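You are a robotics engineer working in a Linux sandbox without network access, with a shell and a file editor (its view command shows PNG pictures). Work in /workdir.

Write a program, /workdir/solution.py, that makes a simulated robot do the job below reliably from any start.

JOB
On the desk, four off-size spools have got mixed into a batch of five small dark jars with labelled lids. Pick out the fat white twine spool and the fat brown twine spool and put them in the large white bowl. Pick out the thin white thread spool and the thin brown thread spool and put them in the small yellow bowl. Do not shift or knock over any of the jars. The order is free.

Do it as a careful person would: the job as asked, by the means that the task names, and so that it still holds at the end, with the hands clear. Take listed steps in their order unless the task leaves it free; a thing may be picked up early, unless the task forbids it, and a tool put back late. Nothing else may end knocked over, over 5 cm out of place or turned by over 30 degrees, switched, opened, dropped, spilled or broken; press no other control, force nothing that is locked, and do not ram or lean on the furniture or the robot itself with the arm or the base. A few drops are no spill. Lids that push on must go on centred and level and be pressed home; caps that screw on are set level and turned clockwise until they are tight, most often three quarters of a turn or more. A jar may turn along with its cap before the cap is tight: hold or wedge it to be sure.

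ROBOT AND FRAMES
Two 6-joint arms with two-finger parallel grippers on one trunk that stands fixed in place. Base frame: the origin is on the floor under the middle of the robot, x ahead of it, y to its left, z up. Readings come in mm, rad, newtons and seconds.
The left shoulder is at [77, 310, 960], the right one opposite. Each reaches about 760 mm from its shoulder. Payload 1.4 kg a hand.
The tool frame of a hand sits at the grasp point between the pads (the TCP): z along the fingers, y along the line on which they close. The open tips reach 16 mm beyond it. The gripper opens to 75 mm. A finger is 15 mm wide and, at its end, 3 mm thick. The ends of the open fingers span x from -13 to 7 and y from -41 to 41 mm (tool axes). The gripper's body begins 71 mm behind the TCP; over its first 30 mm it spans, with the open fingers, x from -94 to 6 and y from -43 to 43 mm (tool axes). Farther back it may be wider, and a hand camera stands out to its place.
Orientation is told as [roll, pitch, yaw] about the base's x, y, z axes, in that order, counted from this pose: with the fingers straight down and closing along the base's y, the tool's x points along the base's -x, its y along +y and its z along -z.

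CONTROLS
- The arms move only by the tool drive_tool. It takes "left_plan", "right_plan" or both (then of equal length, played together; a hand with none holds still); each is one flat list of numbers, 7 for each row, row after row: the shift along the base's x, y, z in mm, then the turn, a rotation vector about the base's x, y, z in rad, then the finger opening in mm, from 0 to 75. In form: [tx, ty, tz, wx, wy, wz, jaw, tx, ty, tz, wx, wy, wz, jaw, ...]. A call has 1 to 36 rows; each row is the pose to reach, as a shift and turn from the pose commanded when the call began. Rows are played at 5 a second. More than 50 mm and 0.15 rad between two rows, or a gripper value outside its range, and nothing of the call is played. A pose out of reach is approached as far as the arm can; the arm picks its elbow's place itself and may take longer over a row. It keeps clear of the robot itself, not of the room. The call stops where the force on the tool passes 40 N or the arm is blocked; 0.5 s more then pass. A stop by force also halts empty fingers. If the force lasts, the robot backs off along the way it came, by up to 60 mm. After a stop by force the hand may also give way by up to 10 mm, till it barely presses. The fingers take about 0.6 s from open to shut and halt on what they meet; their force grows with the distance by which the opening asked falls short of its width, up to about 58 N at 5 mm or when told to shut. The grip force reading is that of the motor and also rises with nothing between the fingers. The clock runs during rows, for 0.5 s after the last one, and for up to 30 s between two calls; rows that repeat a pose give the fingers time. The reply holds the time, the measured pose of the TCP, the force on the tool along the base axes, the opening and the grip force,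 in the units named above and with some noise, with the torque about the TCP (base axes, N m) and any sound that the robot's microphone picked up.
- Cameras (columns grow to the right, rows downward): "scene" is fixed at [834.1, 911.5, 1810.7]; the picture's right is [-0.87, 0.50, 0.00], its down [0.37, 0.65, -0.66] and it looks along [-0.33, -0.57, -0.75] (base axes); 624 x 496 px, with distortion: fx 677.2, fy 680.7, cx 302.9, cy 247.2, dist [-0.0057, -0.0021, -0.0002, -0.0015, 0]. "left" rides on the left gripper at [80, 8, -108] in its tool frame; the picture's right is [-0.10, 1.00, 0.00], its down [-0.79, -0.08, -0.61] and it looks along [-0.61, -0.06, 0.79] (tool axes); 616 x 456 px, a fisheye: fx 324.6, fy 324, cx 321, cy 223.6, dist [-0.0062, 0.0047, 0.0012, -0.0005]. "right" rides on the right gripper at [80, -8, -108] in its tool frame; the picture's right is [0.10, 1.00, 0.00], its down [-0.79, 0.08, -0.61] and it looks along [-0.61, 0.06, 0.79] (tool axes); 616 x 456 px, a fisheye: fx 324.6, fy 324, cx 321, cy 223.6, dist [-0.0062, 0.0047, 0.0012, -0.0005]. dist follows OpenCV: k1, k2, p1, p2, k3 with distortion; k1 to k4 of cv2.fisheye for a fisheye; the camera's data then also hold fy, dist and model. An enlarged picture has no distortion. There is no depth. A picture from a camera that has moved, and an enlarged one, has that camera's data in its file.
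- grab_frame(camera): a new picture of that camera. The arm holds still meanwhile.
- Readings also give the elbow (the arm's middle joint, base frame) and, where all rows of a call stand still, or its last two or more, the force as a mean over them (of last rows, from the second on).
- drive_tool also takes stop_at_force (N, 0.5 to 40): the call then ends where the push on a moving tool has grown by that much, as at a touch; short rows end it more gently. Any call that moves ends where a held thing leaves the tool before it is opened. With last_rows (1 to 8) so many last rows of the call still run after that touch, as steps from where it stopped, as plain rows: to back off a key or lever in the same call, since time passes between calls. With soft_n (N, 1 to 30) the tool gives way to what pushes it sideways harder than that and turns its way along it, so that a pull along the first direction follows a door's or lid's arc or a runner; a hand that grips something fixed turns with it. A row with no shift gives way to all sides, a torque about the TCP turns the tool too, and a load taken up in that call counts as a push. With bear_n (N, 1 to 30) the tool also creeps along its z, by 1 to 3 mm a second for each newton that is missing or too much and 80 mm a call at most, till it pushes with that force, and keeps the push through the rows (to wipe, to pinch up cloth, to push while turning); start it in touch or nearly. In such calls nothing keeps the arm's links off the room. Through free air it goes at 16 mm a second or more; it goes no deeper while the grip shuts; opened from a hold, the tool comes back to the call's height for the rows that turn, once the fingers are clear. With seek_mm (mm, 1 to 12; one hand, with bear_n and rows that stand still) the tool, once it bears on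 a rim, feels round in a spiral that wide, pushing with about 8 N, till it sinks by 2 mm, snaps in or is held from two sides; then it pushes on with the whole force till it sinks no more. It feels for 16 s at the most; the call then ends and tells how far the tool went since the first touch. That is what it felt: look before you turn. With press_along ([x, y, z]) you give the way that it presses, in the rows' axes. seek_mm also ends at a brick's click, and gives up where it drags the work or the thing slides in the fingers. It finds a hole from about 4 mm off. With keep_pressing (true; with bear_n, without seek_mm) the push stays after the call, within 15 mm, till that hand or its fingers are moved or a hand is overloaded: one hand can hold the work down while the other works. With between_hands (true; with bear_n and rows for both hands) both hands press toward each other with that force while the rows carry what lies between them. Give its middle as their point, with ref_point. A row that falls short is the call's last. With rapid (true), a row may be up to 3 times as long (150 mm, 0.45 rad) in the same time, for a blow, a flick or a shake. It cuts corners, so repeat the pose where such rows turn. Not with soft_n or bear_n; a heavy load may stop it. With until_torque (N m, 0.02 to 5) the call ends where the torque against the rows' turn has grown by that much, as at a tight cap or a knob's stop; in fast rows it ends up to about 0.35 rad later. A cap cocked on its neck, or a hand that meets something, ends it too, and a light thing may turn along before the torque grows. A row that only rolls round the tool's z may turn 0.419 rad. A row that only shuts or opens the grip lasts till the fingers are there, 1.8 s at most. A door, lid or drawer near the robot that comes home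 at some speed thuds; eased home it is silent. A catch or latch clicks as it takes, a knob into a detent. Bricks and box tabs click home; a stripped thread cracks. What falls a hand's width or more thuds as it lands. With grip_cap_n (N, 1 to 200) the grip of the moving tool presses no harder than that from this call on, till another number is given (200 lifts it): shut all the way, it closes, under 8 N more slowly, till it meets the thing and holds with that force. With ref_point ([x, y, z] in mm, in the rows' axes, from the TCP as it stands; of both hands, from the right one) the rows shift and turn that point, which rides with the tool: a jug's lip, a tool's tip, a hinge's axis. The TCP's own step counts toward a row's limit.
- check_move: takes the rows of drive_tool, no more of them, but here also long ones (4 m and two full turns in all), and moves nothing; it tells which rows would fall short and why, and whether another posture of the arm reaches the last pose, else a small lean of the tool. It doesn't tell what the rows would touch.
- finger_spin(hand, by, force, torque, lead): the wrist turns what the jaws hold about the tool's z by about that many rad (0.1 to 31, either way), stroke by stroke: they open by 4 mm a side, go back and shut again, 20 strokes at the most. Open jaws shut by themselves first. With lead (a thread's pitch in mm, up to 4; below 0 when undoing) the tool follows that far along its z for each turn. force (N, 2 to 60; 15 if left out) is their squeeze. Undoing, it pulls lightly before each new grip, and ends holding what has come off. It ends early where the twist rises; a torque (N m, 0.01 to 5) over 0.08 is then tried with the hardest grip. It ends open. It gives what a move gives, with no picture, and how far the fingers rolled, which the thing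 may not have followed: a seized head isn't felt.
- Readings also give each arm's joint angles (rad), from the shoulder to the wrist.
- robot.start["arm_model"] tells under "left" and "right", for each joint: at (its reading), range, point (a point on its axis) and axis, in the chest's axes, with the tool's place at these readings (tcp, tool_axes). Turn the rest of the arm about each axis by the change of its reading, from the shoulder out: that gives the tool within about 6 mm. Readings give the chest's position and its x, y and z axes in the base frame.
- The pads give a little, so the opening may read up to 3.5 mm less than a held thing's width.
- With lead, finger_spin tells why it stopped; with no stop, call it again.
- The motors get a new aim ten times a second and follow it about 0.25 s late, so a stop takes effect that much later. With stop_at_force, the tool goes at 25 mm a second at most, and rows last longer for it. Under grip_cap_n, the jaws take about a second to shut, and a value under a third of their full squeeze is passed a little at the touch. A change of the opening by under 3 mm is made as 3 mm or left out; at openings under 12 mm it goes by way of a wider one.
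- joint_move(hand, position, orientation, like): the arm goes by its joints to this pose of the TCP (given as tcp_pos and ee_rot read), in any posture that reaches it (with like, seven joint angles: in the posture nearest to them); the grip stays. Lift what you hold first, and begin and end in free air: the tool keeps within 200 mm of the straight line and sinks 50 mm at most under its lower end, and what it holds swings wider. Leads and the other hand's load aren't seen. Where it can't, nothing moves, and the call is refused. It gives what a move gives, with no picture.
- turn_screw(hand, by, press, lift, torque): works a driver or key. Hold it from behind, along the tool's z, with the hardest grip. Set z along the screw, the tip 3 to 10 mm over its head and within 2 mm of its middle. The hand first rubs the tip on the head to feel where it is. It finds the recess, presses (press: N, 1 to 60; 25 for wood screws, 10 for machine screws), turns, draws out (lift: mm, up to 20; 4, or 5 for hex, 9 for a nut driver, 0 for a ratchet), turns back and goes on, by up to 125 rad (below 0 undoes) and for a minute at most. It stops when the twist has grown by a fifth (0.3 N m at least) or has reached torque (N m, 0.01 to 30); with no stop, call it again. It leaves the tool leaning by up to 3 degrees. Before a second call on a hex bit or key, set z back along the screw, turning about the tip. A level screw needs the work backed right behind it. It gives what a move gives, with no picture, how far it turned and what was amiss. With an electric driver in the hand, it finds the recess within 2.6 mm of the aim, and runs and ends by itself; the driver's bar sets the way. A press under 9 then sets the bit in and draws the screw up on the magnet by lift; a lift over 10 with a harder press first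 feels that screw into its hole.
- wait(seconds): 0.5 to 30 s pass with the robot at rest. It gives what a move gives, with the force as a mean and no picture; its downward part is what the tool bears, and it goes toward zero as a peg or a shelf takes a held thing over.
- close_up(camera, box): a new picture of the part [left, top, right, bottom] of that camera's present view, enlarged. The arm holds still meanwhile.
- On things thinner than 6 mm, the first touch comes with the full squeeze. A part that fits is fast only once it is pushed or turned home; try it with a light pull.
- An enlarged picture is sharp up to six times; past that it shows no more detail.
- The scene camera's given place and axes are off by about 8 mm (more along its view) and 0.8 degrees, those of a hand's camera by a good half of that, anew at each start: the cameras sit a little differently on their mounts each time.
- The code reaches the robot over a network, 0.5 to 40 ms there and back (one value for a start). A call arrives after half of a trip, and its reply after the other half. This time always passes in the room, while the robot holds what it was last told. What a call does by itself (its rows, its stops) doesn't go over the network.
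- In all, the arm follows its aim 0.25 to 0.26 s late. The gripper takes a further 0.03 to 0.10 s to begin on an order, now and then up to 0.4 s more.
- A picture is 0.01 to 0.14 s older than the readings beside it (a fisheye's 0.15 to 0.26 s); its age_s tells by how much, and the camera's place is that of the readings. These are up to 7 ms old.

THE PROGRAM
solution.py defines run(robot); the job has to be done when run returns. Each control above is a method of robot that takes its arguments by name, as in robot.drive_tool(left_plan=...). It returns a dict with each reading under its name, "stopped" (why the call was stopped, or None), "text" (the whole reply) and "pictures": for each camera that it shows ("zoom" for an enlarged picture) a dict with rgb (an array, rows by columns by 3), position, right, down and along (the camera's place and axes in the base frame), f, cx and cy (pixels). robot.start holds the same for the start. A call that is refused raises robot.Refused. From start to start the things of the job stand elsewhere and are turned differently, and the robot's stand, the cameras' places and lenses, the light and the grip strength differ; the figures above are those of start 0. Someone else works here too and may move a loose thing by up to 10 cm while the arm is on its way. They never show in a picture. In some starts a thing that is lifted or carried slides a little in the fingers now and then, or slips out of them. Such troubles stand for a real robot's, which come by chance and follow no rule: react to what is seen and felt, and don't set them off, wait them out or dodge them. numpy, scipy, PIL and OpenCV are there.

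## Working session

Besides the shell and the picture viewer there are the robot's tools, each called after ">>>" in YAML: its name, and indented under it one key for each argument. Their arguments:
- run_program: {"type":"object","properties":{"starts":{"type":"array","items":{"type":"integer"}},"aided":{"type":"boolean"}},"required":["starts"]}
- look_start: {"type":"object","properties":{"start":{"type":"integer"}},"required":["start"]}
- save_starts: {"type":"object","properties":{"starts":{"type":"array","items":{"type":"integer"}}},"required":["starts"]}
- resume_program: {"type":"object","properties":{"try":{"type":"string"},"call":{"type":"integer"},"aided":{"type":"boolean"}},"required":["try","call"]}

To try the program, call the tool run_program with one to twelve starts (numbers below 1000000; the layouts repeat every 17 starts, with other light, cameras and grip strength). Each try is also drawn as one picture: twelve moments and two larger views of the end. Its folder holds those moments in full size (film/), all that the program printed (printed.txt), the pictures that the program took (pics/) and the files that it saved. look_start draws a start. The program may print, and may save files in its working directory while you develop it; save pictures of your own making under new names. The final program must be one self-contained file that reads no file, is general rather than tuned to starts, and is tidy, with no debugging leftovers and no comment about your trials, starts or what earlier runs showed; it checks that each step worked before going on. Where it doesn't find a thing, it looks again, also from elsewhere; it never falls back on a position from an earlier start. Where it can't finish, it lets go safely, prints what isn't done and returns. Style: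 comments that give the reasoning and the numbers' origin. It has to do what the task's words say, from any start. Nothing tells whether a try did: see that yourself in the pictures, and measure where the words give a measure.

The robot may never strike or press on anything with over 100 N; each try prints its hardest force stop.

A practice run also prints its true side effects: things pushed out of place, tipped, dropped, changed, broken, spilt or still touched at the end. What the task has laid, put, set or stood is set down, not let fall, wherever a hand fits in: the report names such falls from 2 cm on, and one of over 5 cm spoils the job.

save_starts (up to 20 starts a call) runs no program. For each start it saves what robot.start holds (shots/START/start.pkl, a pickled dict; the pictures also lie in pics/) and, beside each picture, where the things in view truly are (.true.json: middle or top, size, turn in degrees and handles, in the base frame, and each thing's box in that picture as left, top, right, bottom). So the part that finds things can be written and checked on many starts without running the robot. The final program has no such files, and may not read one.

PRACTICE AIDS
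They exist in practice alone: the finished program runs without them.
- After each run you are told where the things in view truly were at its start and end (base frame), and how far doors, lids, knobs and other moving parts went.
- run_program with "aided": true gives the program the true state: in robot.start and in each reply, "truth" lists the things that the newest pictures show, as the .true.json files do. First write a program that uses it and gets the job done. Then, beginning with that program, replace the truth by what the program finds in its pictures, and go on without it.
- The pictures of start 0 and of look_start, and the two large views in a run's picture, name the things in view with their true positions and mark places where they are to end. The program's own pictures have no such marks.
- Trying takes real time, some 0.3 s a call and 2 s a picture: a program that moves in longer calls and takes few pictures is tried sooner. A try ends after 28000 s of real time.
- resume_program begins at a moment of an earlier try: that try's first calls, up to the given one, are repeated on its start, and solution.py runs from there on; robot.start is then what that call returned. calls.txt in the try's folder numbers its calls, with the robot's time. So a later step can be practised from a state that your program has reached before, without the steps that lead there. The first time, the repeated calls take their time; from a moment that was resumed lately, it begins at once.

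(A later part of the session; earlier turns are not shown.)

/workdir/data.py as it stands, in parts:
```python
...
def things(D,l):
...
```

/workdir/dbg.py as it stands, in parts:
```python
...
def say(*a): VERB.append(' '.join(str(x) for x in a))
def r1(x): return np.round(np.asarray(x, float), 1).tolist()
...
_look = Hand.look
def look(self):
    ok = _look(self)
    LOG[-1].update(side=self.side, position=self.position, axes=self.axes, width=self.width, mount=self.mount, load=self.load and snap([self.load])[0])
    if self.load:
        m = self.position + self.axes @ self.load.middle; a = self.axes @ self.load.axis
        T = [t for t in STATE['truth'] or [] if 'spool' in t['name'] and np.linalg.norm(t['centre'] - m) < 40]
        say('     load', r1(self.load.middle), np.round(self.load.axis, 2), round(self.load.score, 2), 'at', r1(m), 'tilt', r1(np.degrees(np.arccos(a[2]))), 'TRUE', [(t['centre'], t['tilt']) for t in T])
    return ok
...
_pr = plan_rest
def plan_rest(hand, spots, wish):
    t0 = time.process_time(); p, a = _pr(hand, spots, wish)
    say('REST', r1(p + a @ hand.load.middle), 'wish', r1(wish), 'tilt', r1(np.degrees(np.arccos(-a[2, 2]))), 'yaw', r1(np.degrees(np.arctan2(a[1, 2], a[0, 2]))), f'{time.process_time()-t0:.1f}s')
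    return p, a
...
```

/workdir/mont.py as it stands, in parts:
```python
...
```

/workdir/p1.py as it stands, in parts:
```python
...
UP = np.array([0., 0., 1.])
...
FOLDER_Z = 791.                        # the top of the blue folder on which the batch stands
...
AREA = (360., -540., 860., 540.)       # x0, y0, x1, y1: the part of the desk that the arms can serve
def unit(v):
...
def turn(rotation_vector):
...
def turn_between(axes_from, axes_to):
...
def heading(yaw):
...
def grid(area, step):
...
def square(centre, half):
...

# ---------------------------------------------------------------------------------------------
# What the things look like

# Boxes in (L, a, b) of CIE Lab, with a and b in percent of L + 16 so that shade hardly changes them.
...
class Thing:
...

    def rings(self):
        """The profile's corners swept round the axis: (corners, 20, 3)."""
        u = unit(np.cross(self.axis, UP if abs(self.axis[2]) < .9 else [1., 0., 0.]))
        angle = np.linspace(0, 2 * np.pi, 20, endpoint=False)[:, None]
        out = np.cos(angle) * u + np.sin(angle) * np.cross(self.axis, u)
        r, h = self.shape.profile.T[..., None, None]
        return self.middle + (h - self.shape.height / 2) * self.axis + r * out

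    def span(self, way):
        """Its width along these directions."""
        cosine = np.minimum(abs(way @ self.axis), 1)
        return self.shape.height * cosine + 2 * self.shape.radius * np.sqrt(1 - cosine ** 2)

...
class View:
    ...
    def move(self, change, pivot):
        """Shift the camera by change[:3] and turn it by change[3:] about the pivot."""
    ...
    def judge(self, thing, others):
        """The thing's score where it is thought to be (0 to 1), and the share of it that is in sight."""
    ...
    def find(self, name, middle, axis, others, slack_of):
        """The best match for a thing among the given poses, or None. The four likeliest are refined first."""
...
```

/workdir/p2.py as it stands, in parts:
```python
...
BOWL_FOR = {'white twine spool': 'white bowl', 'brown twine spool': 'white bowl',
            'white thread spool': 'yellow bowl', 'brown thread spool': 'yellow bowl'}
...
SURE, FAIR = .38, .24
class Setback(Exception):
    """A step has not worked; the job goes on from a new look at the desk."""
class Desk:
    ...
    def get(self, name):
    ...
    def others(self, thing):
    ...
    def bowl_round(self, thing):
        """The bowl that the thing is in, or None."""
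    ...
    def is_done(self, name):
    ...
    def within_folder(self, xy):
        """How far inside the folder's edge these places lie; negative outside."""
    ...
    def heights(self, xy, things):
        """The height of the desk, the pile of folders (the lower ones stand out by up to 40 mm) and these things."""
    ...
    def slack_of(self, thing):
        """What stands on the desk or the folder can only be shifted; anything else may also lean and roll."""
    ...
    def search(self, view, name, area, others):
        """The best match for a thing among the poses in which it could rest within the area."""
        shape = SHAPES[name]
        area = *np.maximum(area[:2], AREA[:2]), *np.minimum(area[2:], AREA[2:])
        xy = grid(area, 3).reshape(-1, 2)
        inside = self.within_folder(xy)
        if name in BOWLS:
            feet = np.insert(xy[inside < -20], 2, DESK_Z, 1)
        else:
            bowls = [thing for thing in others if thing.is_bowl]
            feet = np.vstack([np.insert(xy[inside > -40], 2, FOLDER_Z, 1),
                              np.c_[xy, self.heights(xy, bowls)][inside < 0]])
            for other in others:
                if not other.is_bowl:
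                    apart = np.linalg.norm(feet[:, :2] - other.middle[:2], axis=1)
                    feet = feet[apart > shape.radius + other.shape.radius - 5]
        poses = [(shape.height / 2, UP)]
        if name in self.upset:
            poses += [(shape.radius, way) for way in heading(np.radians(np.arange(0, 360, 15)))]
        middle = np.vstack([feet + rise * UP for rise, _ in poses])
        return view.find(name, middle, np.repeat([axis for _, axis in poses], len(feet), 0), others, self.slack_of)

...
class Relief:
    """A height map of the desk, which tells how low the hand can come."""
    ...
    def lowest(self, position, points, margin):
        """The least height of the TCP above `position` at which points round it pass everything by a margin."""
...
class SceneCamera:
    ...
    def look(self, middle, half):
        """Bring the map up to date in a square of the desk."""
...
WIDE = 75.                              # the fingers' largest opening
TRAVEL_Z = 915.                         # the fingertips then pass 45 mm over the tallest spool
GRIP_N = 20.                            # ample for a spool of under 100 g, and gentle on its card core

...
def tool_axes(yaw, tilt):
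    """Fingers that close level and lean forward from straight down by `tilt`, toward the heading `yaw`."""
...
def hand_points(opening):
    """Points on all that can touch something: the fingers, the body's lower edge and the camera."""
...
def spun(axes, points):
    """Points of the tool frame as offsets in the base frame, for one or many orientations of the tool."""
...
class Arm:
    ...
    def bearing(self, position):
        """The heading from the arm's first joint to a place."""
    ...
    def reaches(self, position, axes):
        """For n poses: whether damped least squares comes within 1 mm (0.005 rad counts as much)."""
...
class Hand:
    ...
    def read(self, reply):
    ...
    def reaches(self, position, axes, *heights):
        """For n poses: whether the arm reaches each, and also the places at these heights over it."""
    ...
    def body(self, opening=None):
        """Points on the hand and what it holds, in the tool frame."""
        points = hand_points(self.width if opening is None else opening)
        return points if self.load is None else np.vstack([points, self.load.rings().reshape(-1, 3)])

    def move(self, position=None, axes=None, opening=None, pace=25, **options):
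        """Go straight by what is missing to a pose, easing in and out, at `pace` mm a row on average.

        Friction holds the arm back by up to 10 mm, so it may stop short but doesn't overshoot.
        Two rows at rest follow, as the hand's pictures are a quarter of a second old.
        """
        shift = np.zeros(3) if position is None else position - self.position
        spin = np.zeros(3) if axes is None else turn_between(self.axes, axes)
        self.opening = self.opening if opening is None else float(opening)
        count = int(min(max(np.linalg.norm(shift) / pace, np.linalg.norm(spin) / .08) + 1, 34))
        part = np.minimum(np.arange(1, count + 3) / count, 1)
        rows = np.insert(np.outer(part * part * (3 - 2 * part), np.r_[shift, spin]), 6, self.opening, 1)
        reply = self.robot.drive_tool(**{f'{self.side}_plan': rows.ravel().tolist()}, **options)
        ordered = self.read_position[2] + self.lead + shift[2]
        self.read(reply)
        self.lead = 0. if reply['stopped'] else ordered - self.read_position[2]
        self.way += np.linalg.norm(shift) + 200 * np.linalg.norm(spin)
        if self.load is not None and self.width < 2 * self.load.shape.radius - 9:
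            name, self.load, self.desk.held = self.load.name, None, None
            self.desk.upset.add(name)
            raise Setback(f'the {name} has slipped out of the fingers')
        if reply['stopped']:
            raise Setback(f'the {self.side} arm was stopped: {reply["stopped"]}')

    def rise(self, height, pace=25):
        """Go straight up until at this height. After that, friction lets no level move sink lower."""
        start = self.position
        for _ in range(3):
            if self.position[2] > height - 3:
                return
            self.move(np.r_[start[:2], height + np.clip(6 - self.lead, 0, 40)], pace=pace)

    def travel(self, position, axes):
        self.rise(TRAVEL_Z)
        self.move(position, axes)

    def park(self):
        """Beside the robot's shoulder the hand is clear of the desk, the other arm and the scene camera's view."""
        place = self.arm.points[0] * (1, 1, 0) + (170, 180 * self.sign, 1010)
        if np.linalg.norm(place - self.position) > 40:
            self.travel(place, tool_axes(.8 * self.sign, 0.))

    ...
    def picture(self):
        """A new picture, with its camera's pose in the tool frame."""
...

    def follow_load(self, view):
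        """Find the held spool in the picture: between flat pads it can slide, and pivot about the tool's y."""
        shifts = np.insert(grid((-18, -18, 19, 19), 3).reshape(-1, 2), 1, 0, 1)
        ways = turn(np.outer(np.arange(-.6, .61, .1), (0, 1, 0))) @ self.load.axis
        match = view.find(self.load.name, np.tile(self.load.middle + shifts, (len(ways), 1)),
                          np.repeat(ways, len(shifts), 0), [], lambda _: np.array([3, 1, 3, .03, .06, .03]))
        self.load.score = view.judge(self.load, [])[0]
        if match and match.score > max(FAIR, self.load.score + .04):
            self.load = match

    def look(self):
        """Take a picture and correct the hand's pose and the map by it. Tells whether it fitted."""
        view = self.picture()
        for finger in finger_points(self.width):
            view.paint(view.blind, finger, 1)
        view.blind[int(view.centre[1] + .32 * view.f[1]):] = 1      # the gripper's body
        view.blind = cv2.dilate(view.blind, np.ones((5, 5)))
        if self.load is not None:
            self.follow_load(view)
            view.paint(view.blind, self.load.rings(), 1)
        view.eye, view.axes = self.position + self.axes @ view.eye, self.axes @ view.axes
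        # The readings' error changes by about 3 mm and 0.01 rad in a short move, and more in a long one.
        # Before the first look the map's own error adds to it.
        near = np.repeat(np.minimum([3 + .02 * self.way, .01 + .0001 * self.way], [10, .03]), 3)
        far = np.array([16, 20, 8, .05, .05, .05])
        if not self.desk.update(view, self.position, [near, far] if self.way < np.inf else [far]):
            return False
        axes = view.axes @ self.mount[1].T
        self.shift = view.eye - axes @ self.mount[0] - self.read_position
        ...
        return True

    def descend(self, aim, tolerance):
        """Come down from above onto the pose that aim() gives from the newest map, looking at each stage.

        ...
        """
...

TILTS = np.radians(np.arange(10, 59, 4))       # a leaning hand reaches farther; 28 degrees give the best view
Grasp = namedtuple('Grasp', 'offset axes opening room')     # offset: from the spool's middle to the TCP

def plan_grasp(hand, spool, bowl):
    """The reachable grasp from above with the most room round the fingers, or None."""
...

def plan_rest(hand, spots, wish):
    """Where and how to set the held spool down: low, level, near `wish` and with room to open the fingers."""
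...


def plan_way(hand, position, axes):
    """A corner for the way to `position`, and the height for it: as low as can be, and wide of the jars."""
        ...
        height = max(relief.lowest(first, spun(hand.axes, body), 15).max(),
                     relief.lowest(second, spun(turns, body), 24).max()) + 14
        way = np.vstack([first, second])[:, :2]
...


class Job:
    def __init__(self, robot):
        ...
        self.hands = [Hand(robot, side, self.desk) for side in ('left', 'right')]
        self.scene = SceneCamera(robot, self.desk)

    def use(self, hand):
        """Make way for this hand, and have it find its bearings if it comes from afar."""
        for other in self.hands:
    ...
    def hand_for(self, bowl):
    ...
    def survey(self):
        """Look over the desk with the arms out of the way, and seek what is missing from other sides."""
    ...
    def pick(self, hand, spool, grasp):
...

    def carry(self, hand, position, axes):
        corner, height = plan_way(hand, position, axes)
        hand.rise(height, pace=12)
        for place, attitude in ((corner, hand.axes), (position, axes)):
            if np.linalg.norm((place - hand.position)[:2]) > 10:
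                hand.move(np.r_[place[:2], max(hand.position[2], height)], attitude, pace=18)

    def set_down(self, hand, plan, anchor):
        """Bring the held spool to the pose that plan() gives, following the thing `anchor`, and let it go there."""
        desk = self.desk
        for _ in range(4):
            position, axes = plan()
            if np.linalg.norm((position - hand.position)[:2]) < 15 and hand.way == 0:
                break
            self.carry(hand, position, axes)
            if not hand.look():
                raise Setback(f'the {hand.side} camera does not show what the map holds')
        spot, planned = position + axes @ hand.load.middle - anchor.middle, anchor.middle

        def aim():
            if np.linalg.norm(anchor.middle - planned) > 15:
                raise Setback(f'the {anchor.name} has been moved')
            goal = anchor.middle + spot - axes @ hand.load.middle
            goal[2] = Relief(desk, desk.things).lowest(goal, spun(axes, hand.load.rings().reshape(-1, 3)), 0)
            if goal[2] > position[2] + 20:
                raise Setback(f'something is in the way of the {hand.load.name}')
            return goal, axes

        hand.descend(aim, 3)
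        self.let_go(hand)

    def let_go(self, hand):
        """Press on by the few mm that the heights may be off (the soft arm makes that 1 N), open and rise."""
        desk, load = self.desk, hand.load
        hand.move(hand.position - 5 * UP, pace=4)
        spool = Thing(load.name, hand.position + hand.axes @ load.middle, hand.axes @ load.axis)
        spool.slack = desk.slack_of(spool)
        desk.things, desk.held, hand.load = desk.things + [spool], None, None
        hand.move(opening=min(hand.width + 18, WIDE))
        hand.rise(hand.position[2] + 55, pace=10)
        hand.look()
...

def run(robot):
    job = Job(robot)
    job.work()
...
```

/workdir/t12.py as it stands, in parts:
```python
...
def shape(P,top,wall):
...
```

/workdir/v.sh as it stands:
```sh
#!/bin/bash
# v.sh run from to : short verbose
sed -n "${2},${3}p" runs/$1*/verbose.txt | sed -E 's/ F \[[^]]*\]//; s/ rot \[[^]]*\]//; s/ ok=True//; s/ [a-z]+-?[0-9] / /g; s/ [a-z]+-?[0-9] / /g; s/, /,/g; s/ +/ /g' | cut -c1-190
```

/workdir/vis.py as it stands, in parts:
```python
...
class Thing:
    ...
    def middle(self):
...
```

View /workdir/tmp/m.png

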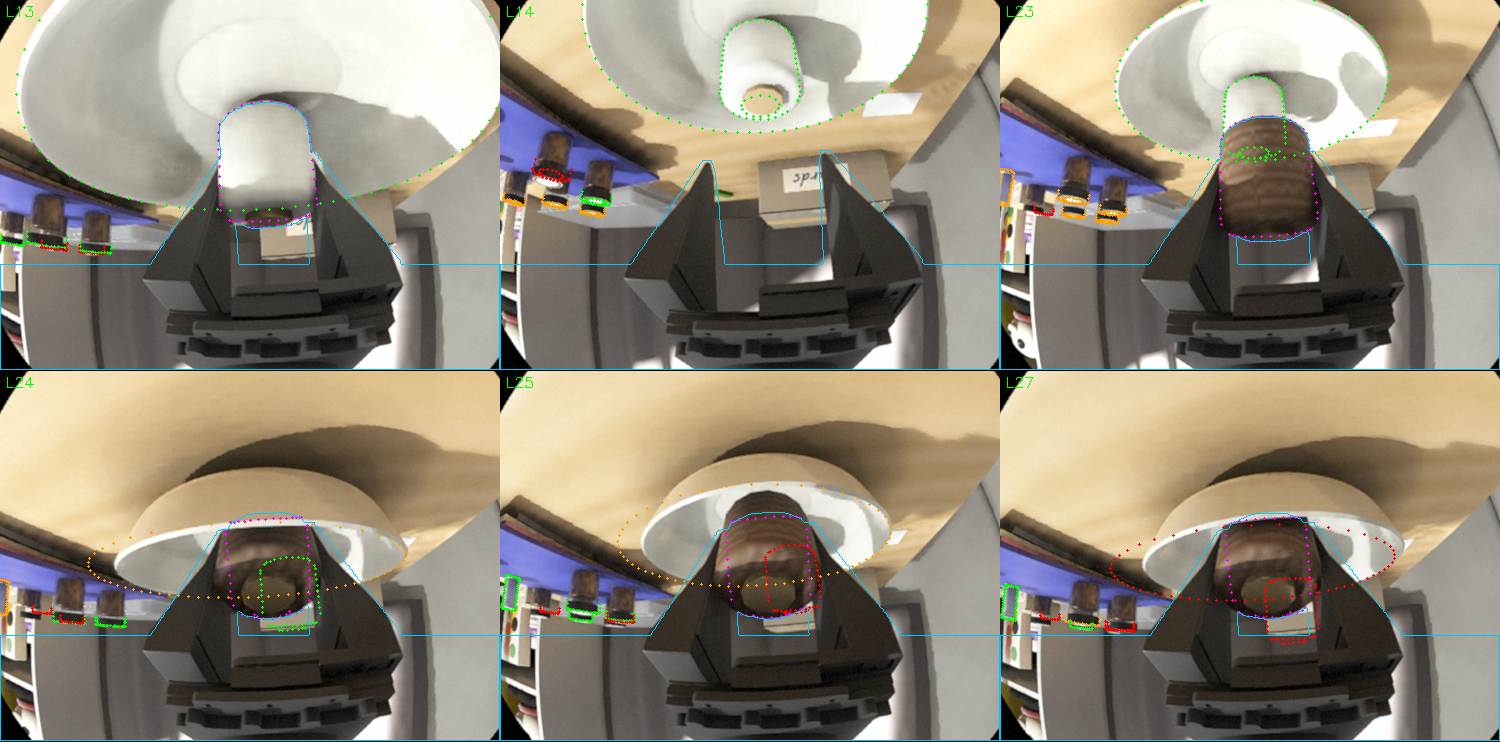

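```bash
cd /workdir
python - <<'E'
def rep(s,a,b):
    assert s.count(a)==1,(s.count(a),a)
    return s.replace(a,b)
s=open('p1.py').read()
a=s.index("    def rings(self):"); b=s.index("    def span(self")
s=s[:a]+'''    def rings(self, profile=None):
        """The corners of its profile (or of another) swept round its axis: (corners, 20, 3)."""
        u = unit(np.cross(self.axis, UP if abs(self.axis[2]) < .9 else [1., 0., 0.]))
        angle = np.linspace(0, 2 * np.pi, 20, endpoint=False)[:, None]
        out = np.cos(angle) * u + np.sin(angle) * np.cross(self.axis, u)
        r, h = np.transpose(self.shape.profile if profile is None else profile)[..., None, None]
        return self.middle + (h - self.shape.height / 2) * self.axis + r * out

    def hull(self):
        """Points on the cylinder that encloses it."""
        return self.rings([(self.shape.radius, h) for h in np.linspace(0, self.shape.height, 5)]).reshape(-1, 3)

'''+s[b:]
open('p1.py','w').write(s)
s=open('p2.py').read()
s=rep(s,'''        poses = [(shape.height / 2, UP)]
''','''        # A view from less than 20 degrees above tells too little about distance.
        feet = feet[unit(view.eye - feet - 25 * UP)[:, 2] > .34]
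        poses = [(shape.height / 2, UP)]
''')
s=rep(s,"np.vstack([points, self.load.rings().reshape(-1, 3)])","np.vstack([points, self.load.hull()])")
a=s.index("    def rise(self"); b=s.index("    def travel(self")
s=s[:a]+'''    def rise(self, height, pace=25):
        """Go straight up, so far that no level move can then sink below this height."""
        for _ in range(3):
            missing = height - self.position[2] + np.clip(FRICTION - self.lead, 0, 45)
            if missing < 4:
                return
            self.move(self.position + missing * UP, pace=pace)

'''+s[b:]
s=rep(s,'''GRIP_N = 20. ''','''FRICTION = 12.                          # the joints' friction holds the hand about so far off its ordered height
GRIP_N = 20. ''')
s=rep(s,"TRAVEL_Z = 915.                         # the fingertips then pass 45 mm over the tallest spool","TRAVEL_Z = 910.                         # the fingertips then pass 40 mm over the tallest spool")
s=rep(s,'''        Friction holds the arm back by up to 10 mm, so it may stop short but doesn't overshoot.
''','''        As friction holds the arm back, it stops short where it reverses; the next move makes that up.
''')
s=rep(s,'''        if np.linalg.norm(place - self.position) > 40:''','''        if self.load is None and np.linalg.norm(place - self.position) > 40:''')
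a=s.index("    def follow_load(self"); b=s.index("    def look(self):\n        \"\"\"Take a picture")
s=s[:a]+'''    def follow_load(self, view):
        """Find the held spool in the picture: between flat pads it can slide, and pivot about the tool's y.

        Shade on the spool can feign a small pivot, so a change has to fit better by a handicap.
        """
        load, places = self.load, self.load.middle + np.insert(grid((-21, -21, 22, 22), 3).reshape(-1, 2), 1, 0, 1)
        load.score = best = view.judge(load, [])[0]
        for pivots, handicap in (([0.], .03), (np.arange(-.8, .81, .1), .12)):
            ways = turn(np.outer(pivots, (0, 1, 0))) @ load.axis
            match = view.find(load.name, np.tile(places, (len(ways), 1)), np.repeat(ways, len(places), 0), [],
                              lambda _: np.array([3, 1, 3, .02, handicap / 2, .02]))
            if match and match.score > max(FAIR, best + handicap):
                self.load, best = match, match.score - handicap

'''+s[b:]
s=rep(s,'''        """Take a picture and correct the hand's pose and the map by it. Tells whether it fitted."""
        view = self.picture()''','''        """Take a picture and correct the hand's pose and the map by it. Tells whether it fitted."""
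        if self.way == 0:
            return True
        view = self.picture()''')
a=s.index("    def descend(self"); b=s.index("\n\n# ------",a)
s=s[:a]+'''    def must_look(self):
        if not self.look():
            raise Setback(f'the {self.side} camera does not show what the map holds')

    def descend(self, aim, tolerance):
        """Come down from above onto the pose that aim() gives from the newest map, looking at each stage.

        Above the gate, where the hand would pass over everything near, it is free to line up. It goes on
        only while it is within `tolerance` along the line on which the fingers close, and 4 mm the other way.
        Returns how much higher than the aim it has stopped.
        """
        for _ in range(16):
            self.must_look()
            position, axes = aim()
            error = position - self.position
            across, ahead = abs(error @ axes[:, 1]), abs(error @ np.cross(axes[:, 1], UP))
            lined_up = across < tolerance and ahead < 4 and np.linalg.norm(turn_between(self.axes, axes)) < .07
            # A lead far beyond the friction's means that the hand or its load rests on something.
            resting = self.lead < -FRICTION - 8
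            if (lined_up or self.load is not None) and (-10 if resting else -5.5) < error[2] < 7:
                return 0. if resting else -error[2]
            if resting:
                raise Setback(f'the {self.side} hand has met something on its way down')
            gate = Relief(self.desk, self.desk.things).lowest(position, spun(axes, self.body()), 12) + 8
            height = self.position[2]
            if height > gate + 9 or lined_up:
                floor = position[2] if lined_up and height < gate + 9 else max(gate, position[2])
                height += (floor - height) / np.ceil(abs(floor - height) / 32 + 1e-6)
            elif max(across, ahead) > 8:
                self.rise(gate + 10)
                height = self.position[2]
            self.move(np.r_[position[:2], height], axes, pace=10)
        raise Setback(f'the {self.side} hand does not come to rest where it should')
'''+s[b:]
a=s.index("def plan_rest("); b=s.index("def plan_way(")
s=s[:a]+'''def plan_rest(hand, spots, wish, margin):
    """The hand's pose for setting its spool down: level, near `wish`, and a margin clear of other things."""
    relief, load = Relief(hand.desk, hand.desk.things), hand.load
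    standing = abs((hand.axes @ load.axis)[2]) > .7
    opened = hand_points(min(hand.width + RELEASE, WIDE))
    ground = hand.desk.heights(spots, [thing for thing in hand.desk.things if thing.is_bowl]).min()
    options = []
    for swing in np.radians(np.arange(-75, 76, 15)):
        for tilt in TILTS:
            axes = tool_axes(hand.arm.bearing(wish) + swing, tilt)
            rise = min(abs((axes @ load.axis)[2]), 1)
            lean = np.arccos(rise) if standing else np.arcsin(rise)
            points = spun(axes, load.hull())
            position = np.insert(spots - (axes @ load.middle)[:2], 2, 0, 1)
            position[:, 2] = relief.lowest(position, points, 0)
            # Within the margin a bowl's slope rises by less than 25 mm; more than that is another thing.
            foot = relief.lowest(position, points, margin) + points[:, 2].min() - ground
            cost = np.linalg.norm(spots - wish[:2], axis=1) + .5 * foot + 300 * (foot > 25) + 80 * lean + 4 * abs(swing)
            best = np.argsort(cost)[:15]
            room = np.minimum(relief.room(position[best], spun(axes, opened)), 6)
            options += [(cost[i] - 2 * gap, position[i], axes) for i, gap in zip(best, room) if gap >= 0][:3]
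    if options:
        _, position, axes = (np.array(field) for field in zip(*sorted(options, key=lambda option: option[0])))
        for i in np.flatnonzero(hand.reaches(position, axes, TRAVEL_Z - 20)):
            return position[i], axes[i]
    raise Setback(f'no place for the {load.name} is within reach')


'''+s[b:]
s=rep(s,"Grasp = namedtuple(","RELEASE = 16.                                   # the fingers open by this much to let go\nGrasp = namedtuple(")
s=rep(s,"TILTS = np.radians(np.arange(10, 59, 4))       #","TILTS = np.radians(np.arange(10, 59, 4))        #")
s=rep(s,"spun(turns, body), 24).max()) + 14","spun(turns, body), 24).max()) + 10")
a=s.index("    def carry(self")
s=s[:a]+'''    def carry(self, hand, position, axes):
        corner, height = plan_way(hand, position, axes)
        hand.rise(height, pace=12)
        for place, attitude in ((corner, hand.axes), (position, axes)):
            if place is position or np.linalg.norm((place - hand.position)[:2]) > 15:
                hand.move(np.r_[place[:2], hand.position[2]], attitude, pace=20)

    def set_down(self, hand, plan, anchor):
        """Bring the held spool to the pose that plan() gives, keeping to the thing `anchor`, and let it go there."""
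        position, axes = plan()
        for _ in range(3):
            self.carry(hand, position, axes)
            hand.must_look()
            position, axes = plan()
            if np.linalg.norm((position - hand.position)[:2]) < 20:
                break
        spot, planned, held = position + axes @ hand.load.middle - anchor.middle, anchor.middle, hand.load

        def aim():
            goal = anchor.middle + spot - axes @ hand.load.middle
            goal[2] = Relief(self.desk, self.desk.things).lowest(goal, spun(axes, hand.load.hull()), 0)
            if np.linalg.norm(anchor.middle - planned) > 15 or goal[2] > position[2] + 20:
                raise Setback(f'things have moved where the {held.name} is to go')
            if hand.load.axis @ held.axis < np.cos(.25):
                raise Setback(f'the {held.name} has turned in the fingers')
            return goal, axes

        self.let_go(hand, hand.descend(aim, 3))

    def let_go(self, hand, gap):
        """Lower the spool by the gap that is left and a hair more (a real push would slide the bowl), open and rise."""
        desk = self.desk
        if gap > -1:
            hand.move(hand.position - (gap + 2) * UP, pace=10)
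        spool = Thing(hand.load.name, hand.position + hand.axes @ hand.load.middle, hand.axes @ hand.load.axis)
        spool.slack = desk.slack_of(spool)
        desk.things, desk.held, hand.load = desk.things + [spool], None, None
        desk.upset.add(spool.name)
        hand.move(opening=min(hand.width + RELEASE, WIDE))
        hand.rise(hand.position[2] + 60, pace=12)

    def put_in_bowl(self, hand, bowl):
        def plan():
            # The first spool goes to the far side, which leaves the near side to the second.
            empty = not any(self.desk.bowl_round(thing) is bowl for thing in self.desk.things)
            wish = bowl.middle + empty * hand.load.shape.radius * heading(hand.arm.bearing(bowl.middle))
            spots = grid(square(bowl.middle, bowl.shape.radius), bowl.shape.radius / 24).reshape(-1, 2)
            spots = spots[np.linalg.norm(spots - bowl.middle[:2], axis=1) < .55 * bowl.shape.radius]
            return plan_rest(hand, spots, wish, 9)

        self.set_down(hand, plan, bowl)
        hand.must_look()

    def put_on_folder(self, hand, wish):
        spots = grid(square(self.desk.folder[0], 200), 10).reshape(-1, 2)
        spots = spots[self.desk.within_folder(spots) > 40]
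        anchor = min(self.desk.things, key=lambda thing: np.linalg.norm(thing.middle - wish))
        self.set_down(hand, lambda: plan_rest(hand, spots, wish, 24), anchor)

    def sort(self, name):
        """Take a spool to its bowl; if only the other hand can get at it, that one first brings it nearer."""
        spool, bowl = self.desk.get(name), self.desk.get(BOWL_FOR[name])
        hand = self.hand_for(bowl)
        self.use(hand)
        grasp = plan_grasp(hand, spool, bowl)
        if grasp is not None:
            self.pick(hand, spool, grasp)
            self.put_in_bowl(hand, bowl)
            return
        helper = next(other for other in self.hands if other is not hand)
        self.use(helper)
        grasp = plan_grasp(helper, spool, None)
        if grasp is None:
            raise Setback(f'there is no way to grip the {name}')
        self.pick(helper, spool, grasp)
        self.put_on_folder(helper, np.array([AREA[0] + 130, 0, FOLDER_Z]))

    def left_to_do(self):
        return [name for name in BOWL_FOR if not self.desk.is_done(name)]

    def urgency(self, name):
        """The twine goes first, being taller and more in the way, and of each kind the nearer. A spool
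        that has been tried twice waits for the others."""
        arm = self.hand_for(self.desk.get(BOWL_FOR[name])).arm
        return self.tries[name] // 2, 'thread' in name, np.linalg.norm(self.desk.get(name).middle - arm.points[0])

    def step(self):
        """Do the next thing that the map calls for. Tells whether the job has been seen to be done."""
        desk = self.desk
        if self.in_doubt or desk.missing():
            self.survey()
        self.in_doubt = False
        holder = next((hand for hand in self.hands if hand.load is not None), None)
        ready = [name for name in self.left_to_do() if desk.get(name) and desk.get(BOWL_FOR[name])]
        if holder and holder is self.hand_for(desk.get(BOWL_FOR[desk.held])):
            self.put_in_bowl(holder, desk.get(BOWL_FOR[desk.held]))
        elif holder:
            self.put_on_folder(holder, holder.position)
        elif ready:
            name = min(ready, key=self.urgency)
            self.tries[name] += 1
            self.sort(name)
        else:
            self.survey()
            return not self.left_to_do()
        return False

    def work(self):
        for _ in range(16):         # five steps do the job when nothing goes wrong
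            try:
                if self.step():
                    return
            except (Setback, self.robot.Refused) as setback:
                print(f'Looking again, as {setback}.')
                self.in_doubt = any(0 < hand.way < 200 for hand in self.hands)


def run(robot):
    job = Job(robot)
    job.work()
    print('not done:', job.left_to_do())
'''
s=rep(s,'''        self.scene = SceneCamera(robot, self.desk)
''','''        self.scene = SceneCamera(robot, self.desk)
        self.tries = dict.fromkeys(BOWL_FOR, 0)
        self.in_doubt = False           # whether the map needs a new survey
''')
open('p2.py','w').write(s)
s=open('dbg.py').read()
s=s.replace("def plan_rest(hand, spots, wish):","def plan_rest(hand, spots, wish, margin):").replace("_pr(hand, spots, wish)","_pr(hand, spots, wish, margin)")
s=rep(s,"    ok = _look(self)\n","    if self.way == 0: return True\n    ok = _look(self)\n")
s=rep(s,"def run(robot):\n    spy","""_lg = Job.let_go
def let_go(self, hand, gap):
    say('LETGO gap', r1(gap)); _lg(self, hand, gap)
Job.let_go = let_go
def run(robot):
    spy""")
open('dbg.py','w').write(s)
E
./build.sh
```

```text
1196 main.py
```

>>> run_program:
  starts: [3,0,13]
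  aided: true

```text
start 3: the program ran to its end; ended at 268 s after 155 calls; force stops 0; side effects: none; picture: runs/008_start3/film.png
truly, at the start (base frame, mm): twine spool middle [501.0, 10.0, 822.0], turned 0.0 degrees; bowl middle [542.0, 254.0, 786.0], turned -119.0 degrees; twine spool middle [502.0, -56.0, 822.0], turned 14.0 degrees; thread spool middle [511.0, -125.0, 817.0], turned 16.0 degrees; glazed bowl middle [530.0, -328.0, 786.0], turned 108.0 degrees; thread spool middle [585.0, -156.0, 817.0], turned 131.0 degrees; sequin jar middle [749.0, -53.0, 816.0], turned 5.0 degrees; sequin jar middle [660.0, -170.0, 816.0], turned 0.0 degrees; sequin jar middle [610.0, 15.0, 816.0], turned 0.0 degrees; pocket folder middle [630.0, -100.0, 776.0], turned -91.0 degrees; pocket folder middle [635.0, -75.0, 788.0], turned -83.0 degrees; pocket folder middle [640.0, -85.0, 782.0], turned -87.0 degrees; pocket folder middle [640.0, -105.0, 770.0], turned -85.0 degrees; pocket folder middle [645.0, -115.0, 764.0], turned -93.0 degrees; bead jar middle [690.0, -80.0, 816.0], turned 0.0 degrees; tab box middle [700.0, -295.0, 787.0], turned -80.0 degrees
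truly, at the end (base frame, mm): twine spool middle [570.0, 253.0, 801.0], turned 52.0 degrees; bowl middle [542.0, 254.0, 786.0], turned -119.0 degrees; twine spool middle [513.0, 262.0, 801.0], turned 48.0 degrees; thread spool middle [542.0, -331.0, 793.0], turned 6.0 degrees; glazed bowl middle [527.0, -328.0, 786.0], turned 107.0 degrees; thread spool middle [518.0, -323.0, 782.0], turned 156.0 degrees; sequin jar middle [749.0, -53.0, 816.0], turned 5.0 degrees; floor lamp power button middle [564.0, -610.0, 985.0], slid to -0.0 (shut 0.0, open 2.0); floor lamp neck middle [548.0, -601.0, 1210.0], turned to -0.0 degrees (shut -100.0, open 0.0)
truly, parts that move: floor lamp power button slides from 0 (shut) to 2 (open) mm: -0 at the start, -0 to -0 on the way, -0 at the end; floor lamp neck turns from -100 (shut) to 0 (open) degrees: -0 at the start, -0 to -0 on the way, -0 at the end
Looking again, as the white twine spool has turned in the fingers.
Looking again, as things have moved where the white thread spool is to go.
not done: []
calls 155 looks 56 real 757s cpu 91s {'drive_tool': 608, 'grab_frame': 48, 'close_up': 10}

start 0: the program ran to its end; ended at 524 s after 238 calls; force stops 0; side effects: none; picture: runs/008_start0/film.png
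truly, at the start (base frame, mm): twine spool middle [501.0, 60.0, 822.0], turned 0.0 degrees; bowl middle [638.0, 266.0, 786.0], turned 82.0 degrees; twine spool middle [533.0, -53.0, 822.0], turned 66.0 degrees; thread spool middle [518.0, 8.0, 817.0], turned -171.0 degrees; glazed bowl middle [549.0, -277.0, 786.0], turned -100.0 degrees; thread spool middle [593.0, -109.0, 817.0], turned -175.0 degrees; sequin jar middle [619.0, -41.0, 816.0], turned -161.0 degrees
truly, at the end (base frame, mm): twine spool middle [664.0, 268.0, 798.0], turned 31.0 degrees; bowl middle [638.0, 266.0, 786.0], turned 82.0 degrees; twine spool middle [611.0, 254.0, 801.0], turned 100.0 degrees; thread spool middle [566.0, -278.0, 793.0], turned 160.0 degrees; glazed bowl middle [550.0, -277.0, 786.0], turned -99.0 degrees; thread spool middle [540.0, -276.0, 793.0], turned 161.0 degrees; sequin jar middle [619.0, -41.0, 816.0], turned -161.0 degrees; sequin jar middle [610.0, 65.0, 816.0], turned 0.0 degrees; pocket folder middle [635.0, -25.0, 788.0], turned -83.0 degrees; glitter jar middle [690.0, 65.0, 816.0], turned 0.0 degrees; pocket folder middle [640.0, -35.0, 782.0], turned -87.0 degrees; pocket folder middle [630.0, -50.0, 776.0], turned -91.0 degrees; bead jar middle [690.0, -30.0, 816.0], turned 0.0 degrees; pocket folder middle [640.0, -55.0, 770.0], turned -85.0 degrees; pocket folder middle [645.0, -65.0, 764.0], turned -93.0 degrees; sequin jar middle [660.0, -120.0, 816.0], turned 0.0 degrees
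truly, parts that move: floor lamp power button slides from 0 (shut) to 2 (open) mm: -0 at the start, -0 to -0 on the way, -0 at the end; floor lamp neck turns from -100 (shut) to 0 (open) degrees: -0 at the start, -0 to -0 on the way, -0 at the end
Looking again, as the brown twine spool has turned in the fingers.
Looking again, as the white thread spool has turned in the fingers.
Looking again, as there is no way to grip the white thread spool.
Looking again, as there is no way to grip the white thread spool.
Looking again, as there is no way to grip the white thread spool.
Looking again, as there is no way to grip the white thread spool.
Looking again, as there is no way to grip the white thread spool.
Looking again, as there is no way to grip the white thread spool.
Looking again, as there is no way to grip the white thread spool.
Looking again, as there is no way to grip the white thread spool.
Looking again, as there is no way to grip the white thread spool.
Looking again, as there is no way to grip the white thread spool.
not done: ['white thread spool']
calls 238 looks 85 real 1423s cpu 155s {'drive_tool': 1185, 'grab_frame': 79, 'close_up': 5}

start 13: the program ran to its end; ended at 631 s after 284 calls; force stops 0; side effects: none; picture: runs/008_start13/film.png
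truly, at the start (base frame, mm): twine spool middle [501.0, 110.0, 822.0], turned 0.0 degrees; bowl middle [604.0, 333.0, 786.0], turned -92.0 degrees; twine spool middle [510.0, 35.0, 822.0], turned 0.0 degrees; thread spool middle [556.0, -62.0, 817.0], turned 122.0 degrees; glazed bowl middle [449.0, -254.0, 786.0], turned -94.0 degrees; thread spool middle [634.0, 46.0, 817.0], turned 160.0 degrees; sequin jar middle [573.0, 24.0, 816.0], turned -17.0 degrees; sequin jar middle [610.0, 115.0, 816.0], turned 0.0 degrees; pocket folder middle [630.0, 0.0, 776.0], turned -91.0 degrees; sequin jar middle [660.0, -70.0, 816.0], turned 0.0 degrees; pocket folder middle [635.0, 25.0, 788.0], turned -83.0 degrees; pocket folder middle [640.0, 15.0, 782.0], turned -87.0 degrees; pocket folder middle [640.0, -5.0, 770.0], turned -85.0 degrees
truly, at the end (base frame, mm): twine spool middle [627.0, 336.0, 798.0], turned 51.0 degrees; bowl middle [605.0, 333.0, 786.0], turned -92.0 degrees; twine spool middle [573.0, 323.0, 802.0], turned 17.0 degrees; thread spool middle [450.0, -253.0, 779.0], turned 94.0 degrees; glazed bowl middle [449.0, -254.0, 786.0], turned -94.0 degrees; thread spool middle [634.0, 46.0, 817.0], turned 160.0 degrees; sequin jar middle [573.0, 24.0, 816.0], turned -17.0 degrees; pocket folder middle [635.0, 25.0, 788.0], turned -83.0 degrees; bead jar middle [690.0, 20.0, 816.0], turned 0.0 degrees; pocket folder middle [640.0, 15.0, 782.0], turned -87.0 degrees; sequin jar middle [610.0, 115.0, 816.0], turned 0.0 degrees; pocket folder middle [630.0, 0.0, 776.0], turned -91.0 degrees; pocket folder middle [640.0, -5.0, 770.0], turned -85.0 degrees; glitter jar middle [690.0, 115.0, 816.0], turned 0.0 degrees; pocket folder middle [645.0, -15.0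, 764.0], turned -93.0 degrees; sequin jar middle [660.0, -70.0, 816.0], turned 0.0 degrees
truly, parts that move: floor lamp power button slides from 0 (shut) to 2 (open) mm: -0 at the start, -0 to -0 on the way, -0 at the end; floor lamp neck turns from -100 (shut) to 0 (open) degrees: -0 at the start, -0 to -0 on the way, -0 at the end
Looking again, as the brown twine spool has turned in the fingers.
Looking again, as the brown twine spool has turned in the fingers.
Looking again, as the brown twine spool has turned in the fingers.
Looking again, as the brown twine spool has turned in the fingers.
Looking again, as the brown twine spool has turned in the fingers.
Looking again, as the brown twine spool has turned in the fingers.
Looking again, as the brown twine spool has turned in the fingers.
Looking again, as the brown thread spool has turned in the fingers.
Looking again, as the white thread spool is not where it was.
Looking again, as the white thread spool or a neighbour has been moved.
Looking again, as the white thread spool is not where it was.
Looking again, as the white thread spool is not where it was.
Looking again, as the white thread spool or a neighbour has been moved.
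not done: ['white thread spool', 'brown thread spool']
calls 284 looks 120 real 1935s cpu 301s {'drive_tool': 1457, 'grab_frame': 90, 'close_up': 89}
```

```bash
cd /workdir && cat > v2.sh <<'E'
#!/bin/bash
grep -E "GRASP|REST|LETGO|SETBACK|load|NEW|\[\('|ok=False" runs/$1*/verbose.txt | sed -E 's/ look ok=True cam \[[^]]*\] \[[^]]*\]//; s/ [a-z]+-?[0-9]+ / /g; s/ [a-z]+-?[0-9]+ / /g; s/, /,/g; s/ +/ /g; s/\.0([],])/\1/g; s/ spool//g' | sed -n "${2:-1},${3:-200}p" | cut -c1-150
E
chmod +x v2.sh; ./v2.sh 008_start3; python tr.py 008_start3 1 99
```

```text
GRASP white twine [499.9,7.7,822] [-0. -0. 1.] ('tilt',30,'yaw',-57.6,'bearing',-33.6,'open',73,'room',12.0) 0.8s
 #15 L1 btw72 wth29 [('brown thread',[1.8,-6.6,0])] 1.2s
REST [564.9,247,800.1] wish [565.7,248.4,786] tilt 30.0 yaw -5.8 0.6s
 load [8.4,0.1,3.4] [-0.26 -0. -0.97] 0.4 at [557.5,237.8,870.6] tilt 15.7 TRUE [([563,240,866],2)]
REST [565.6,247.1,800.4] wish [566.5,248.6,786] tilt 14.0 yaw -5.8 0.6s
 load [8.4,0.1,3.4] [-0.26 -0. -0.97] 0.25 at [568.8,246.5,845.5] tilt 0.9 TRUE [([573,249,839],15)]
 load [3.6,0.3,10.6] [-0.61 -0. -0.79] 0.38 at [572.4,246.7,827.2] tilt 23.2 TRUE [([572,250,826],15)]
SETBACK the white twine has turned in the fingers
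REST [566,247.4,800] wish [566.9,248.9,786] tilt 38.0 yaw -5.8 0.6s
 load [3.6,0.3,10.6] [-0.61 -0. -0.79] 0.31 at [559.7,248.5,825.1] tilt 1.6 TRUE [([559,251,824],6)]
REST [566.1,247.2,800] wish [567,248.6,786] tilt 38.0 yaw -5.8 0.6s
 load [4.1,0.2,7.6] [-0.61 -0. -0.79] 0.26 at [569,249.1,827.1] tilt 2.2 TRUE [([571,252,824],10)]
 load [4.6,0.3,9.3] [-0.61 -0. -0.79] 0.41 at [564.9,249.7,805.1] tilt 0.3 TRUE [([566,253,804],8)]
LETGO gap 5.2
GRASP brown twine [500.3,-58.5,822] [0. 0. 1.] ('tilt',30,'yaw',-39.2,'bearing',-39.2,'open',73,'room',12.0) 0.6s
REST [507.5,235.2,805.1] wish [542.7,250.9,786] tilt 30.0 yaw -5.8 0.6s
 load [6.4,0,7.5] [-0.5 0. -0.86] 0.32 at [509.4,230.3,881.5] tilt 0.3 TRUE [([508,233,881],0)]
REST [507.1,258.7,803.5] wish [542.4,250.9,786] tilt 30.0 yaw -5.8 0.6s
 load [6.4,0,7.5] [-0.5 0. -0.86] 0.34 at [509,257.2,882.3] tilt 0.3 TRUE [([507,260,882],0)]
REST [507,258.8,803.4] wish [542.3,251,786] tilt 30.0 yaw -5.8 0.6s
 load [6.4,0,7.5] [-0.5 0. -0.86] 0.34 at [508.9,258.3,867.4] tilt 1.1 TRUE [([507,261,867],1)]
 load [5.5,0.1,8] [-0.5 0. -0.86] 0.45 at [508.8,260.1,834.7] tilt 0.2 TRUE [([506,263,834],0)]
 load [5.5,0.1,8] [-0.5 0. -0.86] 0.37 at [508.9,260.2,806.4] tilt 0.1 TRUE [([506,263,806],1)]
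LETGO gap 3.0
GRASP brown thread [507.7,-127.6,817] [0. 0. 1.] ('tilt',30,'yaw',21.1,'bearing',21.1,'open',50.6,'room',12.0) 0.9s
REST [535.6,-329.6,793] wish [536.4,-330.5,785.5] tilt 30.0 yaw -3.7 0.6s
 load [12.2,-0.2,-8.6] [-0.22 -0.01 -0.98] 0.41 at [519.3,-321.9,869.5] tilt 18.0 TRUE [([539,-320,861],1)]
REST [531,-330.3,793.2] wish [536.8,-331.1,785.5] tilt 18.0 yaw 11.3 0.6s
 load [6.3,-0.3,2.2] [-0.33 -0.01 -0.94] 0.46 at [541.1,-330.2,839.4] tilt 0.7 TRUE [([550,-327,837],11)]
 load [6.3,-0.3,2.2] [-0.33 -0.01 -0.94] 0.44 at [532.5,-330.4,822.5] tilt 1.6 TRUE [([542,-327,820],12)]
 load [6.3,-0.3,2.2] [-0.33 -0.01 -0.94] 0.43 at [530.9,-330.7,807.4] tilt 1.2 TRUE [([540,-327,805],12)]
 load [6.3,-0.3,2.2] [-0.33 -0.01 -0.94] 0.48 at [532,-330.8,797.3] tilt 1.1 TRUE [([541,-327,795],11)]
LETGO gap 5.0
GRASP white thread [581.7,-158.2,817] [-0. 0. 1.] ('tilt',30,'yaw',15.2,'bearing',15.2,'open',50.6,'room',12.0) 0.7s
REST [496.2,-322.2,803] wish [523.6,-329.7,785.5] tilt 30.0 yaw -33.7 0.7s
 load [1.2,-0,6.5] [-0.5 -0. -0.86] 0.28 at [496.7,-311.9,862.8] tilt 0.7 TRUE [([502,-310,862],1)]
REST [495.9,-337.4,802.3] wish [523.3,-330,785.5] tilt 30.0 yaw 11.3 0.8s
 load [11.1,-0.2,-9.3] [-0.21 -0. -0.98] 0.43 at [474.6,-344.6,874.2] tilt 18.7 TRUE [([496,-340,865],2)]
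REST [498.7,-312.7,803.5] wish [523.6,-330.1,785.5] tilt 14.0 yaw -33.7 0.8s
 load [4.7,-0.2,-1.7] [-0.21 -0. -0.98] 0.33 at [510.2,-321.4,880.2] tilt 2.2 TRUE [([520,-322,874],16)]
REST [495.9,-319.8,802.7] wish [523.3,-329.8,785.5] tilt 14.0 yaw -18.7 0.8s
 load [-14.2,-0.4,18.4] [-0.21 -0. -0.98] 0.25 at [516.5,-328.1,829.1] tilt 0.8 TRUE [([505,-320,838],17)]
 load [7.2,-1.6,39.7] [ 0.37 -0. -0.93] 0.43 at [482.1,-315.8,844.7] tilt 36.1 TRUE [([485,-312,878],16)]
SETBACK things have moved where the white thread is to go
REST [495.9,-319.5,800] wish [523.2,-329.5,785.5] tilt 10.0 yaw 56.4 0.8s
 load [13.5,-2.3,22] [ 0.37 -0. -0.93] 0.42 at [493.6,-327.7,890.8] tilt 33.2 TRUE [([502,-320,909],19)]
REST [491.7,-334.9,802.3] wish [524,-329.9,785.5] tilt 10.0 yaw 71.3 0.8s
 load [13.5,-2.3,22] [ 0.37 -0. -0.93] 0.4 at [491.3,-334.4,864.2] tilt 32.3 TRUE [([498,-325,882],20)]
 load [13.5,-2.3,22] [ 0.37 -0. -0.93] 0.42 at [492,-335.4,853.4] tilt 32.2 TRUE [([498,-326,871],20)]
 load [13.5,-2.3,22] [ 0.37 -0. -0.93] 0.43 at [494.5,-335.9,836] tilt 32.4 TRUE [([500,-327,854],19)]
 load [13.5,-2.3,22] [ 0.37 -0. -0.93] 0.36 at [493.9,-335.2,821.7] tilt 32.1 TRUE [([500,-326,839],20)]
 load [13.5,-2.3,22] [ 0.37 -0. -0.93] 0.4 at [492.6,-334.4,800.2] tilt 32.0 TRUE [([498,-325,818],20)]
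LETGO gap -1.3
 #150 L52 j0 wtw0 [('brown thread',[7.3,-2.3,1.9]),('white thread',[22.1,10.5,-19.5])] 3.3s
 #155 L55 j22 wtw0 [('white thread',[1.8,-3.9,-2.7])] 1.9s
L5 twine[563, 240, 866]t2
L6 twine[573, 249, 839]t15
L7 twine[572, 250, 826]t15
L8 twine[559, 251, 824]t6
L9 twine[571, 252, 824]t10
L10 twine[566, 253, 804]t8
L11 twine[570, 253, 801]t7
L17 twine[508, 233, 881]t0
L18 twine[507, 260, 882]t0
L19 twine[507, 261, 867]t1
L20 twine[506, 263, 834]t0
L21 twine[506, 263, 806]t1
L22 twine[513, 262, 801]t8
L29 threa[539, -320, 861]t1
L30 threa[550, -327, 837]t11
L31 threa[542, -327, 820]t12
L32 threa[540, -327, 805]t12
L33 threa[541, -327, 795]t11
L34 threa[536, -329, 793]t0
L41 threa[502, -310, 862]t1
L42 threa[496, -340, 865]t2
L43 threa[520, -322, 874]t16
L44 threa[505, -320, 838]t17
L45 threa[485, -312, 878]t16
L46 threa[502, -320, 909]t19
L47 threa[498, -325, 882]t20
L48 threa[498, -326, 871]t20
L49 threa[500, -327, 854]t19
L50 threa[500, -326, 839]t20
L51 threa[498, -325, 818]t20
L52 threa[542, -331, 793]t0 threa[518, -323, 782]t85 glaze[527, -328, 786]t0
```

```bash
cd /workdir && python show.py 008_start3 5,7,29,42,44,45 "(190,60,450,330)"
```

```text
(no output)
```

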